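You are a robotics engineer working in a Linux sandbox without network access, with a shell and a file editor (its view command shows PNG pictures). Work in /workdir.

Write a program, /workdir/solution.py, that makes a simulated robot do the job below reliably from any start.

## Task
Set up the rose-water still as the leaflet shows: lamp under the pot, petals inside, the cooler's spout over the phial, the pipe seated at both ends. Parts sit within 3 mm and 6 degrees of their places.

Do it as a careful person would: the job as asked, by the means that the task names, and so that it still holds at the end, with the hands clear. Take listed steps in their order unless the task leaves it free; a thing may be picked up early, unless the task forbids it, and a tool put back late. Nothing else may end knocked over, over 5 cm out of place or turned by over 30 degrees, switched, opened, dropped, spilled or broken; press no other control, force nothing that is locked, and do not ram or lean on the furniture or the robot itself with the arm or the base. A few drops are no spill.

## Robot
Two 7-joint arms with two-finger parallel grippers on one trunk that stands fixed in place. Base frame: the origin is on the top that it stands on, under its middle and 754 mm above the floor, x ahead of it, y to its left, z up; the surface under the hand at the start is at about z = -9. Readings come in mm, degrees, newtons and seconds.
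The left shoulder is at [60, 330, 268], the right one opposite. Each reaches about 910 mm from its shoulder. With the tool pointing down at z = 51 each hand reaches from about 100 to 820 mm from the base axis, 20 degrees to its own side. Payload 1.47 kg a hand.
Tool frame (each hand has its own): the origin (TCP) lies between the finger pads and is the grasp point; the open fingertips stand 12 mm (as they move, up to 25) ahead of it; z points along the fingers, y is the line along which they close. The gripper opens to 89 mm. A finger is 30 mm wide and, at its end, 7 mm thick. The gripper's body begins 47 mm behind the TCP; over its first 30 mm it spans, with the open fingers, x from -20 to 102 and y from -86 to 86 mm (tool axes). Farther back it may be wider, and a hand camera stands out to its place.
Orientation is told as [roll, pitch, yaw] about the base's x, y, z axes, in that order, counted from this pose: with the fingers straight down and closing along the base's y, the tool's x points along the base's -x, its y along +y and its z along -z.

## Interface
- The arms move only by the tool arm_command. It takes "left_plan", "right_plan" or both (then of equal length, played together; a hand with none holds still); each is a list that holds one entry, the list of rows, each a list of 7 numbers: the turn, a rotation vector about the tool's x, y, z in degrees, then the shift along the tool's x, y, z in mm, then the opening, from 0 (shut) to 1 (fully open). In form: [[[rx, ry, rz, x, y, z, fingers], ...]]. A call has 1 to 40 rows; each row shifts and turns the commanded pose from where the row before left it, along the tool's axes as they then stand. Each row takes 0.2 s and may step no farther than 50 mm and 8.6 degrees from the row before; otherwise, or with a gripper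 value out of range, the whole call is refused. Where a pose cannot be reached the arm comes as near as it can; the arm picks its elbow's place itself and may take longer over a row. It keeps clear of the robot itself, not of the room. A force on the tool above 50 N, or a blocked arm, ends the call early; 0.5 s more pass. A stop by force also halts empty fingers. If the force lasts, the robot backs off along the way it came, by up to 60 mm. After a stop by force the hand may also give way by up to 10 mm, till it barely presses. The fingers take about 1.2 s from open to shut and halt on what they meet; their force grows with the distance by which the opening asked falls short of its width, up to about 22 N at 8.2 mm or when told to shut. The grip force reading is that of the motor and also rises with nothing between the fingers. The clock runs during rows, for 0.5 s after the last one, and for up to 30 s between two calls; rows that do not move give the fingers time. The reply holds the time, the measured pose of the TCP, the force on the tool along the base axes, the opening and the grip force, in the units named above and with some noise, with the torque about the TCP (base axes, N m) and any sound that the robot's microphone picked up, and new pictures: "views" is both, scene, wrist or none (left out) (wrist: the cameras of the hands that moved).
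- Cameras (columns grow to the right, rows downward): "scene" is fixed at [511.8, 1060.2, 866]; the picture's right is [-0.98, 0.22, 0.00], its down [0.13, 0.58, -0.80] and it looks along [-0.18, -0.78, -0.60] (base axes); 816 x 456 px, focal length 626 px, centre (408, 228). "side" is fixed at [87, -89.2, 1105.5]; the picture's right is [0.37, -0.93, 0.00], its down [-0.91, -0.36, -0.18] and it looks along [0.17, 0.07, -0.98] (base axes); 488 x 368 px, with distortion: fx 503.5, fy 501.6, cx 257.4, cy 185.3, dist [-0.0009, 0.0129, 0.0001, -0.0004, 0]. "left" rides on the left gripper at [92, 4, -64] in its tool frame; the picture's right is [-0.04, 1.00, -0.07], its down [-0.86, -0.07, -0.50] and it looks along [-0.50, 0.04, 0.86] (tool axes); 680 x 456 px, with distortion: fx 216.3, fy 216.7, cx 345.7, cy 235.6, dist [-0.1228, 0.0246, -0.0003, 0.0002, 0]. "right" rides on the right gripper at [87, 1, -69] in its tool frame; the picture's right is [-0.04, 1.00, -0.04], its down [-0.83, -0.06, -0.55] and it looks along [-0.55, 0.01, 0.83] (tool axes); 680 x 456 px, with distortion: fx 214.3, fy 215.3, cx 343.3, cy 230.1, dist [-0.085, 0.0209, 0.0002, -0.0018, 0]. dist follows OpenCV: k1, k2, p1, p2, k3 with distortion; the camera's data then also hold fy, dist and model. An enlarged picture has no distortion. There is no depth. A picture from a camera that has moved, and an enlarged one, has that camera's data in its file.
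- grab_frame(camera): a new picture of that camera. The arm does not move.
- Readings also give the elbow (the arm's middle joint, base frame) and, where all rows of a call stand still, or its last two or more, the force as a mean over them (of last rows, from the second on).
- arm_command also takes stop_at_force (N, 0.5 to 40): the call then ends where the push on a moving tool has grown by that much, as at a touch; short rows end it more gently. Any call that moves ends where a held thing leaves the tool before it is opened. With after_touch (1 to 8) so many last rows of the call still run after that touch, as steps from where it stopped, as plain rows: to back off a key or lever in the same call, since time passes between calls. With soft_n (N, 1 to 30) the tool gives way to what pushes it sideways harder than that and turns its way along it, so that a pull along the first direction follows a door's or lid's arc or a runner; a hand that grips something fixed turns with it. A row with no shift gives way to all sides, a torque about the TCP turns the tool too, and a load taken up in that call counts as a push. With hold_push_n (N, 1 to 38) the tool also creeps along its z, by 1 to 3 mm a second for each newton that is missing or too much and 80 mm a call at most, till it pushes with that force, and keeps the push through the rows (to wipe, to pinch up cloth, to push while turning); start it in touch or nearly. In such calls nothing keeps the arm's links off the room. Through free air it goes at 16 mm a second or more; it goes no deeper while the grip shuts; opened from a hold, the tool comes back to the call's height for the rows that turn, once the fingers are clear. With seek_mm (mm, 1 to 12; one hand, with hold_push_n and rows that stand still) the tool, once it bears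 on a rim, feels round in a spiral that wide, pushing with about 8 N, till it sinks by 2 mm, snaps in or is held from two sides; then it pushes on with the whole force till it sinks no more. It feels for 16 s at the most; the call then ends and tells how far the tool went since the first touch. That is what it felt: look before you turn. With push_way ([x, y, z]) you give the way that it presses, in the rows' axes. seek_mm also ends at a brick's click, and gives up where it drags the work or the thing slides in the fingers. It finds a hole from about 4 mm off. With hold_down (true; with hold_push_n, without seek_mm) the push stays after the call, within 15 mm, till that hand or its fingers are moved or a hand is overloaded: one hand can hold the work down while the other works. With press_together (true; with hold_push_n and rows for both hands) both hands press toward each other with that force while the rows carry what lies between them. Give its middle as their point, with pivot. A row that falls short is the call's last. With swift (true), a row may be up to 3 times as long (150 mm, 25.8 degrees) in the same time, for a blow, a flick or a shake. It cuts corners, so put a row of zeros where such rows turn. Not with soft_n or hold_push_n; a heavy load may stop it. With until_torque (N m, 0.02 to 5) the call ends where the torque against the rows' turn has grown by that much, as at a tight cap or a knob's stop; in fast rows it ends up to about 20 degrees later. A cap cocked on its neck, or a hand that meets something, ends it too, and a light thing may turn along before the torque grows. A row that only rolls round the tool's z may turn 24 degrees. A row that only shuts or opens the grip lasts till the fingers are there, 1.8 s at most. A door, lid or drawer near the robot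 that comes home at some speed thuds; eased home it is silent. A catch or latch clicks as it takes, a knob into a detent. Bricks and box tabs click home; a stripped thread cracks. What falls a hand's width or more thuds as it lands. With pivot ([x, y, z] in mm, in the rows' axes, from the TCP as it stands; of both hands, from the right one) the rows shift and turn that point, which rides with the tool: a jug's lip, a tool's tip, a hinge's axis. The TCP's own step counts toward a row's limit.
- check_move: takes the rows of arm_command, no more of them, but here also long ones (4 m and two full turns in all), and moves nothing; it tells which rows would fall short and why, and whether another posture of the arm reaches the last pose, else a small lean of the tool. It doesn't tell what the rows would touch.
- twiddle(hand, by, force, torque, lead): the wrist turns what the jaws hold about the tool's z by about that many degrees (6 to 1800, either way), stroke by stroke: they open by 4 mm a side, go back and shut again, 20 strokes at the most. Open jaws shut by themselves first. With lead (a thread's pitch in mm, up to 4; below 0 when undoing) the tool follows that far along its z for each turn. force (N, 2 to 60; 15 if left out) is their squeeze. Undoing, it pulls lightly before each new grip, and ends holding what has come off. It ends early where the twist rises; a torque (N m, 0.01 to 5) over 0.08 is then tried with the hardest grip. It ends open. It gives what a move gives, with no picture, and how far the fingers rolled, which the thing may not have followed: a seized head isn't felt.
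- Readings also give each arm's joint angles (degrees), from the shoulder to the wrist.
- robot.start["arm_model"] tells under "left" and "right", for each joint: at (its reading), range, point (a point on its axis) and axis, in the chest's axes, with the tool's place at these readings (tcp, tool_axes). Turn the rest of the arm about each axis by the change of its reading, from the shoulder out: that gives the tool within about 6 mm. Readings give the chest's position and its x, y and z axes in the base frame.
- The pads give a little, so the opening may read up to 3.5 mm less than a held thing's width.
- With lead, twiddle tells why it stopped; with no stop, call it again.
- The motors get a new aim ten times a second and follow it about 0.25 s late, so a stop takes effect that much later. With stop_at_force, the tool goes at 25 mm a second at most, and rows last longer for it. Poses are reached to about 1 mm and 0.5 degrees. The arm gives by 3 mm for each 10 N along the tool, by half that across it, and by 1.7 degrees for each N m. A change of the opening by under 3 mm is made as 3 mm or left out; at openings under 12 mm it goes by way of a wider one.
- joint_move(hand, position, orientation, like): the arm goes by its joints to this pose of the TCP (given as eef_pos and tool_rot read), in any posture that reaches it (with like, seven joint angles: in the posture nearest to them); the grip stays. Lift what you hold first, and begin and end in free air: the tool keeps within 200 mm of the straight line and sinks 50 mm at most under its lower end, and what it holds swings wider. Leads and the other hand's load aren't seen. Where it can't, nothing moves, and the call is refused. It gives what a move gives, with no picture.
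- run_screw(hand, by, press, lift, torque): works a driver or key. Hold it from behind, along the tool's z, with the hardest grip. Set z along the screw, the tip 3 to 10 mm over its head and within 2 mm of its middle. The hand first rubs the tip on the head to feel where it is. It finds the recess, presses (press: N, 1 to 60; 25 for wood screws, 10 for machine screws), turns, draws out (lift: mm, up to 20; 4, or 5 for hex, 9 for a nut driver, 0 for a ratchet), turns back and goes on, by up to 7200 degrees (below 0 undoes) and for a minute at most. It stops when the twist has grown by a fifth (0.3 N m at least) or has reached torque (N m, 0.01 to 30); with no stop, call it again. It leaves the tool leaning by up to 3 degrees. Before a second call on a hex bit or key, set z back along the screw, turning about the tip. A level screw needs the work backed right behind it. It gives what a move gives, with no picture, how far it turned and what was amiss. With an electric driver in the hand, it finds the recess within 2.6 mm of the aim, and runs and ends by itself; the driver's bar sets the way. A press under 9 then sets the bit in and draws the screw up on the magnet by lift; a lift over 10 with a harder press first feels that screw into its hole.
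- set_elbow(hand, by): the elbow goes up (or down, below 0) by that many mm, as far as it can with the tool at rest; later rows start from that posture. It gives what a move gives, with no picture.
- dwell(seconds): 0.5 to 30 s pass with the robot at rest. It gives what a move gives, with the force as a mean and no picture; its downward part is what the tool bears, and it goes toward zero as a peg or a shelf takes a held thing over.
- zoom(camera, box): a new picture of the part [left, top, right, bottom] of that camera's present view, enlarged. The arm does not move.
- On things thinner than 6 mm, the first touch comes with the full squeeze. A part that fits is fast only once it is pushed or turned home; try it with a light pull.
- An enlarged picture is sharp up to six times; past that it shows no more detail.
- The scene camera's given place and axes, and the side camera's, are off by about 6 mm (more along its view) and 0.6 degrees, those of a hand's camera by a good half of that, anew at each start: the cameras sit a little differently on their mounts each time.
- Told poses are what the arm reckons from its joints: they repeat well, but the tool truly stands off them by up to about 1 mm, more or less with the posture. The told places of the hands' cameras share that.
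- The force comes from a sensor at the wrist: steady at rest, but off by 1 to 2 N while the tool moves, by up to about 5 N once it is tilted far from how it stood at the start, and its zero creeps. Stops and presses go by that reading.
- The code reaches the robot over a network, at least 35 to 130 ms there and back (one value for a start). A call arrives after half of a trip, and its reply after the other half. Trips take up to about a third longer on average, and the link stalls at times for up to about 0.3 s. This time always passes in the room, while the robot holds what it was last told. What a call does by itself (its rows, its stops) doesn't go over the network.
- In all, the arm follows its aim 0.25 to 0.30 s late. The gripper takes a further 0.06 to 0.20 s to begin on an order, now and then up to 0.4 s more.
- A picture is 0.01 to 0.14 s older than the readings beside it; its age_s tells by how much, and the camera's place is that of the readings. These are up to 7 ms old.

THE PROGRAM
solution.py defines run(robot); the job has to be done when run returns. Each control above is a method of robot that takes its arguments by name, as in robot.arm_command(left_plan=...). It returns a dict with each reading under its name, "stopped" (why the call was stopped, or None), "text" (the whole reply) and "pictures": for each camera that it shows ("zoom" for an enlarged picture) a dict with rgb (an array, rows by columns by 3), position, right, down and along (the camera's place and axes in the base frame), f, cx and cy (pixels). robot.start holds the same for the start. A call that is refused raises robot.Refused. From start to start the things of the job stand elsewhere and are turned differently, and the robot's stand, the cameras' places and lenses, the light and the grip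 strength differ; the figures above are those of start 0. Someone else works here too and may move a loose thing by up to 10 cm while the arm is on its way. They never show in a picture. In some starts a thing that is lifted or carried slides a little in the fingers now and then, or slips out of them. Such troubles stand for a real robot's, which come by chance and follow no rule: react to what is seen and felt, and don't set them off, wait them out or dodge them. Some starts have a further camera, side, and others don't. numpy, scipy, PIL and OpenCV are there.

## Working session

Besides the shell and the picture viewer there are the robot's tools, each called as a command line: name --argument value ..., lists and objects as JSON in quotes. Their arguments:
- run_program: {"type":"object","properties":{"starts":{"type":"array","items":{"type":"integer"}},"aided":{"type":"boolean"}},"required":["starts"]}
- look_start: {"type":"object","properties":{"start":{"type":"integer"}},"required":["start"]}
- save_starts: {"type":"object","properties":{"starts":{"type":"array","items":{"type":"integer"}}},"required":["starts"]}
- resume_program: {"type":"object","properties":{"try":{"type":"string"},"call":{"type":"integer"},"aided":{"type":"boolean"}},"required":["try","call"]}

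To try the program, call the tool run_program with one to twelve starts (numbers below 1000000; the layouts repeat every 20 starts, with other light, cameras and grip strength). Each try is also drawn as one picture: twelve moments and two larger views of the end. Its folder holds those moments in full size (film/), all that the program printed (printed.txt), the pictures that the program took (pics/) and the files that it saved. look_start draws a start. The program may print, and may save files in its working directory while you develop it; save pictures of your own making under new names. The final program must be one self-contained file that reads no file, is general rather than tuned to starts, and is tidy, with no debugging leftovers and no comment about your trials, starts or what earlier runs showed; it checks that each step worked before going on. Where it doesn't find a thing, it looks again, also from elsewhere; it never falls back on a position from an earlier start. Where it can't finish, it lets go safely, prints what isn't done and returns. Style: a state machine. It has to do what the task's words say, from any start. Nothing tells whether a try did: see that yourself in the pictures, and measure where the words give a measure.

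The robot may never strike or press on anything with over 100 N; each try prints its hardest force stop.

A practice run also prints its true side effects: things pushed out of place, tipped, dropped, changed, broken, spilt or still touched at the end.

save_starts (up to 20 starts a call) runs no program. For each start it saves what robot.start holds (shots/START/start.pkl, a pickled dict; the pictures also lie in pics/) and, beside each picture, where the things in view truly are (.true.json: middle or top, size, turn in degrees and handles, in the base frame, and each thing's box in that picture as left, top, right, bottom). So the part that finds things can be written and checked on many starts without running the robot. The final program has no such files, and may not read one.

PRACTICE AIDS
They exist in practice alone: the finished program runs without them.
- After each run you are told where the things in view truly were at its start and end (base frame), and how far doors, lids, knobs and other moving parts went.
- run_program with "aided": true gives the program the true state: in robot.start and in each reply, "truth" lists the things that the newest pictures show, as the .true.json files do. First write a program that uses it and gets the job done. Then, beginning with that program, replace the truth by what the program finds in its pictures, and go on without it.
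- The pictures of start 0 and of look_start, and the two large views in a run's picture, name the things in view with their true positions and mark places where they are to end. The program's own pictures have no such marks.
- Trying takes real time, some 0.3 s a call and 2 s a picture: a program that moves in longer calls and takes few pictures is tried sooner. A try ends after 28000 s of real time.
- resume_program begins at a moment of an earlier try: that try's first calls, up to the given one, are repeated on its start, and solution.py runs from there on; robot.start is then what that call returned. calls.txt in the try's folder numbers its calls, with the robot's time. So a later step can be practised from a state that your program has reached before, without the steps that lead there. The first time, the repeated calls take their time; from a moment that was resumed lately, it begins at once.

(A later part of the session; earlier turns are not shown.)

View /workdir/w/m.png

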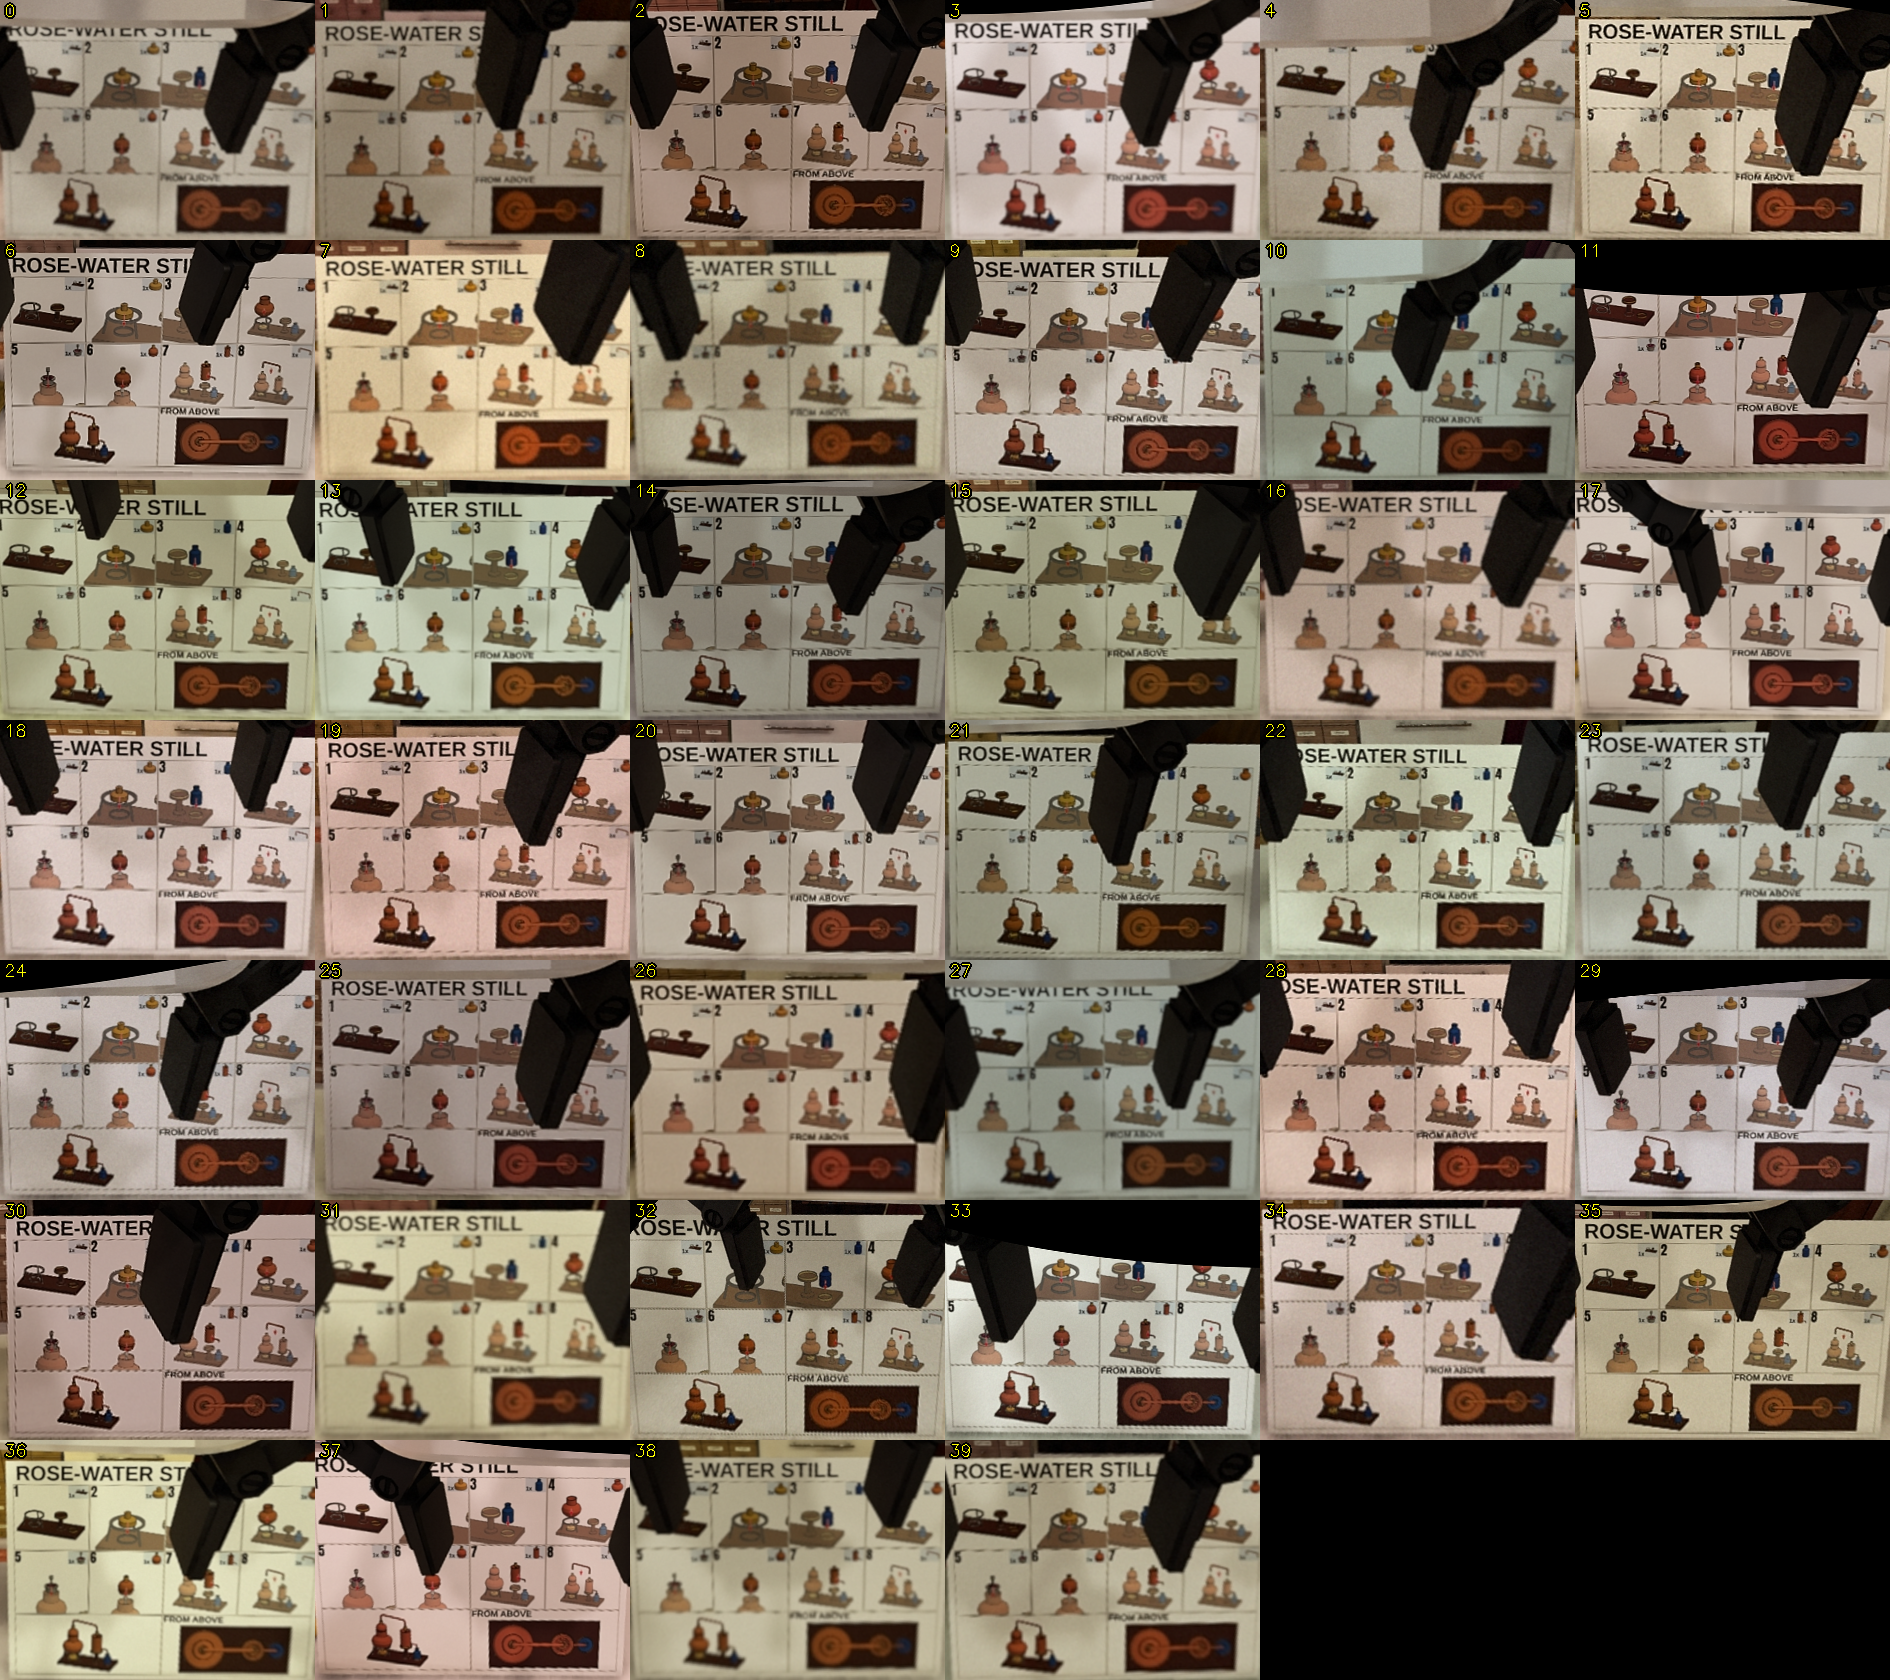

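```bash
cd /workdir && ls && ls runs src w | head -100 && cat src/a_geom.py src/b_shape.py src/d_view.py
```

```text
base.py
dims.json
dims.py
fitdims.py
fitdims2.py
jm.py
kin.py
mos.py
pics
rect.py
runs
shots
solution.py
src
start0
tl.py
w
runs:
002_start0
003_start4
004_start4
005_start3
006_start11
006_start5
008_start40
008_start41
008_start42
008_start43
008_start44
008_start46
008_start47
008_start48
008_start49
008_start53
008_start54
008_start56

src:
a_geom.py
b_shape.py
d_view.py

w:
cal.pkl
m.png
m2.png
sc0.png
sc1.png
sc2.png
sc3.png
sc4.png
import cv2
import numpy as np
from scipy.spatial.transform import Rotation

# ---------------------------------------------------------------- geometry

X, Y, Z = np.eye(3)
FINGERS_DOWN = np.diag([-1.0, 1.0, -1.0])


def unit(v):
    v = np.asarray(v, float)
    return v / np.maximum(np.linalg.norm(v, axis=-1, keepdims=True), 1e-12)


def norm(v):
    return np.linalg.norm(v, axis=-1)


def dot(a, b):
    return (a * b).sum(-1)


def wrap(degrees):
    return (degrees + 180) % 360 - 180


def heading(v):
    return np.degrees(np.arctan2(v[1], v[0]))


def angle_between(a, b):
    return np.degrees(np.arccos(np.clip(dot(unit(a), unit(b)), -1, 1)))


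def turn(vector):
    """Rotation matrix of a rotation vector in degrees."""
    return Rotation.from_rotvec(np.array(vector, float), degrees=True).as_matrix()


def turn_vector(matrix):
    return Rotation.from_matrix(matrix).as_rotvec(degrees=True)


def turn_onto(a, b):
    """The shortest rotation that takes direction a to direction b."""
    axis = np.cross(a, b)
    return turn((unit(axis) if norm(axis) > 1e-9 else X) * angle_between(a, b))


def plane_turn(degrees, i, j):
    a = np.radians(degrees)
    m = np.zeros(np.shape(a) + (3, 3))
    m[..., i, i] = m[..., j, j] = np.cos(a)
    m[..., j, i] = np.sin(a)
    m[..., i, j] = -m[..., j, i]
    m[..., 3 - i - j, 3 - i - j] = 1
    return m


def rz(degrees):
    return plane_turn(degrees, 0, 1)


def ry(degrees):
    return plane_turn(degrees, 2, 0)


class Pose:
    """A rigid placement: pose(points) maps own coordinates to the parent's."""

    def __init__(self, R=np.eye(3), t=(0, 0, 0)):
        self.R, self.t = np.array(R, float), np.array(t, float)

    def __call__(self, points):
        return np.asarray(points, float) @ self.R.T + self.t

    def __matmul__(self, other):
        return Pose(self.R @ other.R, self(other.t))

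    @property
    def inv(self):
        return Pose(self.R.T, -self.t @ self.R)

    @property
    def tilt(self):
        return angle_between(self.R[:, 2], Z)

    def shifted(self, by):
        return Pose(self.R, self.t + by)

    def turned(self, R, about):
        return Pose(R @ self.R, about + R @ (self.t - about))


# ---------------------------------------------------------------- shapes

def behind_boxes(boxes, points, eye):
    """Which points are hidden from the eye by axis-parallel boxes (low, high)."""
    hidden = np.zeros(len(points), bool)
    ray = eye - points
    ray = np.where(np.abs(ray) < 1e-9, 1e-9, ray)
    for low, high in boxes:
        a, b = (low - points) / ray, (high - points) / ray
        enter, leave = np.minimum(a, b).max(1), np.maximum(a, b).min(1)
        hidden |= (enter < leave) & (leave > 0) & (enter < 1)
    return hidden


class Shape:
    """A solid of turned pieces, tubes and boxes that knows which edges it shows to an eye."""

    def __init__(self, spacing):
        self.spacing = spacing
        self.cones = np.zeros((0, 11))    # origin, axis, r1, z1, r2, z2, weight
        self.edges = np.zeros((0, 14))    # point, tangent, two face normals, two weights
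        self.boxes = []

    def add_edge(self, points, tangents, n1, n2, crease, weight):
        columns = [np.broadcast_to(c, (len(points), np.shape(c)[-1]))
                   for c in (points, tangents, n1, n2, [crease * weight, weight])]
        self.edges = np.vstack([self.edges, np.hstack(columns)])

    def lathe(self, profile, at=(0, 0, 0), axis=Z, weight=1.0):
        """The profile runs out, up and in as (radius, height, how well that crease shows)."""
        profile, at = np.array(profile, float), np.array(at, float)
        u, v, axis = turn_onto(Z, axis).T
        steps = unit(np.diff(profile[:, :2], axis=0))
        normals = np.c_[steps[:, 1], -steps[:, 0]]
        self.cones = np.vstack([self.cones] + [np.r_[at, axis, a[:2], b[:2], weight]
                                               for a, b in zip(profile, profile[1:])])
        for (r, z, crease), n1, n2 in zip(profile[1:], normals, normals[1:]):
            count = max(12, int(2 * np.pi * r / self.spacing))
            a = (np.arange(count)[:, None] + 0.5) * 2 * np.pi / count
            out = np.cos(a) * u + np.sin(a) * v
            self.add_edge(at + r * out + z * axis, np.cross(axis, out),
                          n1[0] * out + n1[1] * axis, n2[0] * out + n2[1] * axis, crease, weight)
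        return self

    def tube(self, path, radius, weight=1.0):
        path = np.array(path, float)
        for a, b in zip(path, path[1:]):
            self.lathe([(radius, 0, 0), (radius, norm(b - a), 0)], a, unit(b - a), weight)
        return self

    def line(self, a, b, n1, n2, crease=1.0, weight=1.0):
        a, b = np.array(a, float), np.array(b, float)
        count = int(norm(b - a) / self.spacing + 0.63)
        share = (np.arange(count)[:, None] + 0.5) / count
        self.add_edge(a + share * (b - a), unit(b - a), n1, n2, crease, weight)
        return self

    def slab(self, length, width, height):
        half = np.array([length, width, 0]) / 2
        self.boxes.append((-half, half + height * Z))
        for out, along in ((X, Y), (-X, Y), (Y, X), (-Y, X)):
            a, b = (out - along) * half, (out + along) * half
            self.line(a + height * Z, b + height * Z, out, Z, crease=0.2)
            self.line(a, b, out, -Z, crease=0, weight=0.5)
        return self

    def hides(self, points, eye):
        origin, axis = self.cones[:, :3], self.cones[:, 3:6]
        r1, z1, r2, z2 = self.cones[:, 6:10].T
        dr, dz = r2 - r1, np.where(np.abs(z2 - z1) < 0.01, 0.01, z2 - z1)
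        ray = points - eye
        eye_z, ray_z = dot(eye - origin, axis), ray @ axis.T
        r0, growth = r1 + dr / dz * (eye_z - z1), dr / dz * ray_z
        a = dot(ray, ray)[:, None] - ray_z ** 2 - growth ** 2
        b = ray @ (eye - origin).T - eye_z * ray_z - r0 * growth
        c = dot(eye - origin, eye - origin) - eye_z ** 2 - r0 ** 2
        hidden = behind_boxes(self.boxes, points, eye)
        with np.errstate(invalid="ignore", divide="ignore"):
            root = np.sqrt(b * b - a * c)
            for t in ((-b - root) / a, (-b + root) / a):
                share = (eye_z + t * ray_z - z1) / dz
                hidden |= ((t > 0) & (t < 1) & (share >= 0) & (share <= 1)).any(1)
        return hidden

    def flanks(self, eye):
        """Where the sight lines graze the cones: points, tangents, normals and weights."""
        origin, axis = self.cones[:, :3], self.cones[:, 3:6]
        r1, z1, r2, z2, weight = self.cones[:, 6:].T
        length = np.hypot(r2 - r1, z2 - z1)
        nr, nz = (z2 - z1) / length, (r1 - r2) / length
        eye_z = dot(eye - origin, axis)
        side = eye - origin - eye_z[:, None] * axis
        cos = (nr * r1 + nz * (z1 - eye_z)) / (nr * norm(side) + 1e-12)
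        counts = np.where(np.abs(cos) < 1, np.maximum(1, length / self.spacing + 0.63), 0).astype(int)
        i = np.repeat(np.arange(len(counts)), counts)
        share = (np.arange(len(i)) - (np.cumsum(counts) - counts)[i] + 0.5) / counts[i]
        sin = np.r_[np.sqrt(1 - cos[i] ** 2), -np.sqrt(1 - cos[i] ** 2)][:, None]
        i, share = np.r_[i, i], np.r_[share, share][:, None]
        out = cos[i, None] * unit(side)[i] + sin * np.cross(axis, unit(side))[i]
        a = origin[i] + r1[i, None] * out + z1[i, None] * axis[i]
        b = origin[i] + r2[i, None] * out + z2[i, None] * axis[i]
        return a + share * (b - a), unit(b - a), nr[i, None] * out + nz[i, None] * axis[i], weight[i]

    def outline(self, eye, most):
        """Up to so many points on the visible edges, with their tangents and weights."""
        point, tangent, n1, n2 = (self.edges[:, k:k + 3] for k in (0, 3, 6, 9))
        faces = (dot(eye - point, n1) > 0).astype(int) + (dot(eye - point, n2) > 0)
        weight = np.choose(faces, [0, self.edges[:, 13], self.edges[:, 12]])
        point, tangent, normal, weight = (np.concatenate(pair) for pair in zip(
            (point, tangent, unit(n1 + n2), weight), self.flanks(eye)))
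        keep = np.flatnonzero(weight > 0)
        keep = keep[~self.hides(point[keep] + 0.15 * normal[keep], eye)]
        if len(keep) > most:
            keep = keep[np.linspace(0, len(keep) - 1, most).astype(int)]
        return point[keep], tangent[keep], weight[keep]


# ---------------------------------------------------------------- pictures and edge fitting

def tip_reach(width):
    """How far the fingertips stand ahead of the TCP at this opening (parallelogram linkage)."""
    return np.sqrt(55.0 ** 2 - (width / 2 - 9) ** 2) - 30.0


def gripper_blinds(width):
    """Boxes in the tool frame that cover what the hand's own camera cannot see past."""
    y, tip = width / 2, tip_reach(width)
    finger = [((-15.8, y - 0.5, tip - 40), (15.8, y + 8, tip + 0.8)),
              ((-11, y + 6, tip - 42), (11, y + 15, tip - 8)),
              ((-15, y + 2, tip - 54), (15, y + 21, tip - 37)),
              ((-15, 13, -60), (15, y + 19, tip - 46)),
              ((-9, y + 15, tip - 90), (9, y + 54, tip - 44))]
    boxes = [(np.array(low), np.array(high)) for low, high in finger]
    boxes += [(low * (1, 0, 1) - high * Y, high * (1, 0, 1) - low * Y) for low, high in boxes]
    return boxes + [(np.array([-27, -54, -200]), np.array([27, 54, -45]))]


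class View:
    """A picture with its lens, the camera's pose and the hand that carried the camera."""

    def __init__(self, picture, camera, tool=None, width=0.0):
        self.rgb = np.ascontiguousarray(picture["rgb"], np.uint8)
        self.camera, self.tool, self.width = camera, tool, width
        self.focal = np.array([picture["f"], picture.get("fy", picture["f"])], float)
        self.centre = np.array([picture["cx"], picture["cy"]], float) - 0.5
        self.dist = picture.get("dist")
        self.size = np.array(self.rgb.shape[1::-1])
        tones = np.sqrt(cv2.GaussianBlur(self.rgb.astype(np.float32), (0, 0), 0.9) + 6)
        self.slopes = [cv2.Sobel(tones, cv2.CV_32F, *order, scale=1 / 8) for order in ((1, 0), (0, 1))]
        self.grain = float(np.quantile(norm(self.slopes[0][::3, ::3]), 0.4))

    def pixels(self, local):
        """Pixel positions of points given in the camera's own axes."""
        p = local[..., :2] / np.maximum(local[..., 2:], 1.0)
        if self.dist is not None:
            k1, k2, p1, p2, k3 = self.dist
            r2 = dot(p, p)[..., None]
            p = p * (1 + r2 * (k1 + r2 * (k2 + r2 * k3)) + 2 * dot(p, (p2, p1))[..., None]) + r2 * (p2, p1)
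        return p * self.focal + self.centre

    def project(self, points):
        return self.pixels(self.camera.inv(points))

    def shows(self, points):
        """Which points lie in the picture and are not behind the hand's own gripper."""
        p = self.project(points)
        shown = ((p > 2) & (p < self.size - 3)).all(-1) & (self.camera.inv(points)[:, 2] > 20)
        if self.tool is not None:
            back = self.tool.inv
            shown &= ~behind_boxes(gripper_blinds(self.width), back(points), back(self.camera.t))
        return shown

    def edge_strength(self, across, along):
        """0 to 1: how clearly colour slopes across and along a direction make an edge."""
        excess = np.maximum(across - 1.5 * along - 1.2 * self.grain, 0)
        return excess / (excess + 0.05 + self.grain)

    def edges_near(self, pixels, normals, reach, most=10):
        """The clearest edges that cross each normal: their offsets in pixels and strengths."""
        offsets = np.arange(-reach, reach + 1)
        grid = (pixels[:, None] + offsets[:, None] * normals[:, None]).astype(np.float32)
        gx, gy = (cv2.remap(s, grid, None, cv2.INTER_LINEAR) for s in self.slopes)
        nx, ny = normals.T.astype(np.float32)[..., None, None]
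        across, along = norm(gx * nx + gy * ny), norm(gy * nx - gx * ny)
        before, here, after = across[:, :-2], across[:, 1:-1], across[:, 2:]
        strength = self.edge_strength(here, along[:, 1:-1]) * ((here > before) & (here >= after))
        peak = offsets[1:-1] + np.clip((after - before) / np.maximum(4 * here - 2 * before - 2 * after, 1e-6), -1, 1)
        best = np.argsort(-strength, axis=1)[:, :most]
        return np.take_along_axis(peak, best, 1), np.take_along_axis(strength, best, 1)


class Sighting:
    """A shape in a view. place(x) gives its pose in the camera's axes and its scale for unknowns x."""

    def __init__(self, view, shape, place, shown, most=360):
        self.view, self.shape, self.place, self.shown, self.most = view, shape, place, shown, most

    def measure(self, x, spread, reach):
        """How each outline point moves with x, and which edges lie near it, all in mm."""
        pose, scale = self.place(x * spread)
        points, tangents, weights = self.shape.outline(pose.inv.t / scale, self.most)
        keep = self.shown(self.view.camera(pose(points * scale)))
        points, tangents, weights = points[keep], tangents[keep], weights[keep]
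        if len(points) < 4:
            return None
        local = pose(points * scale)
        pixels = self.view.pixels(local)
        normals = unit(self.view.pixels(pose((points + 0.2 * tangents) * scale)) - pixels)[:, ::-1] * (1, -1)
        mm = np.median(local[:, 2]) / self.view.focal[0]
        slopes = []
        for step in np.eye(len(x)) * 0.02:
            moved, moved_scale = self.place((x + step) * spread)
            slopes.append(dot(self.view.pixels(moved(points * moved_scale)) - pixels, normals) * mm / 0.02)
        offsets, strengths = self.view.edges_near(pixels, normals, int(np.clip(reach / mm, 6, 110)))
        return np.array(slopes).T, offsets * mm, strengths, weights, np.full(len(points), mm)


def fit(sightings, spread, reach, starts=48):
    """Unknowns x (each about 0 +- spread) that lay the outlines on edges, and the share that match."""
    spread = np.array(spread, float)
    x, quality = np.zeros(len(spread)), 0.0
    random = np.random.default_rng(0)
    for reach, count in ((reach, starts), (min(reach, 3.0), starts // 3), (1.5, 1)):
        found = [m for m in (s.measure(x, spread, reach) for s in sightings) if m]
        if not found:
            return x * spread, 0.0
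        slopes, offsets, strengths, weights, mm = (np.concatenate(c).astype(np.float32) for c in zip(*found))
        scatter = np.linalg.inv(np.eye(len(x)) + slopes.T @ slopes / len(slopes) * len(x) / (0.5 * reach) ** 2)
        steps = random.standard_normal((max(count, 1), len(x))) @ np.linalg.cholesky(scatter).T
        steps[0] = 0
        for blur in np.geomspace(max(reach / 5, 0.35), 0.2, 9):
            width = np.maximum(blur, 0.9 * mm).astype(np.float32)
            gaps = offsets - (steps.astype(np.float32) @ slopes.T)[..., None]
            match = strengths * np.exp(np.maximum(-0.5 * (gaps / width[:, None]) ** 2, -30))
            target = offsets[np.arange(len(offsets)), match.argmax(-1)]
            match = match.max(-1)
            merit = 0.15 * match @ weights - 0.5 * dot(x + steps, x + steps)
            pull = 0.15 * match * weights / width ** 2
            normal = (pull[:, None] * slopes.T) @ slopes + np.eye(len(x))
            steps = np.linalg.solve(normal, ((pull * target) @ slopes - x)[..., None])[..., 0]
        best = merit.argmax()
        x = x + steps[best]
        close = (np.abs(gaps[best]) < np.maximum(0.5, 1.1 * mm)[:, None]) & (strengths > 0.2)
        quality = float(close.any(-1) @ weights / max(weights.sum(), 25.0))
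    return x * spread, quality
```

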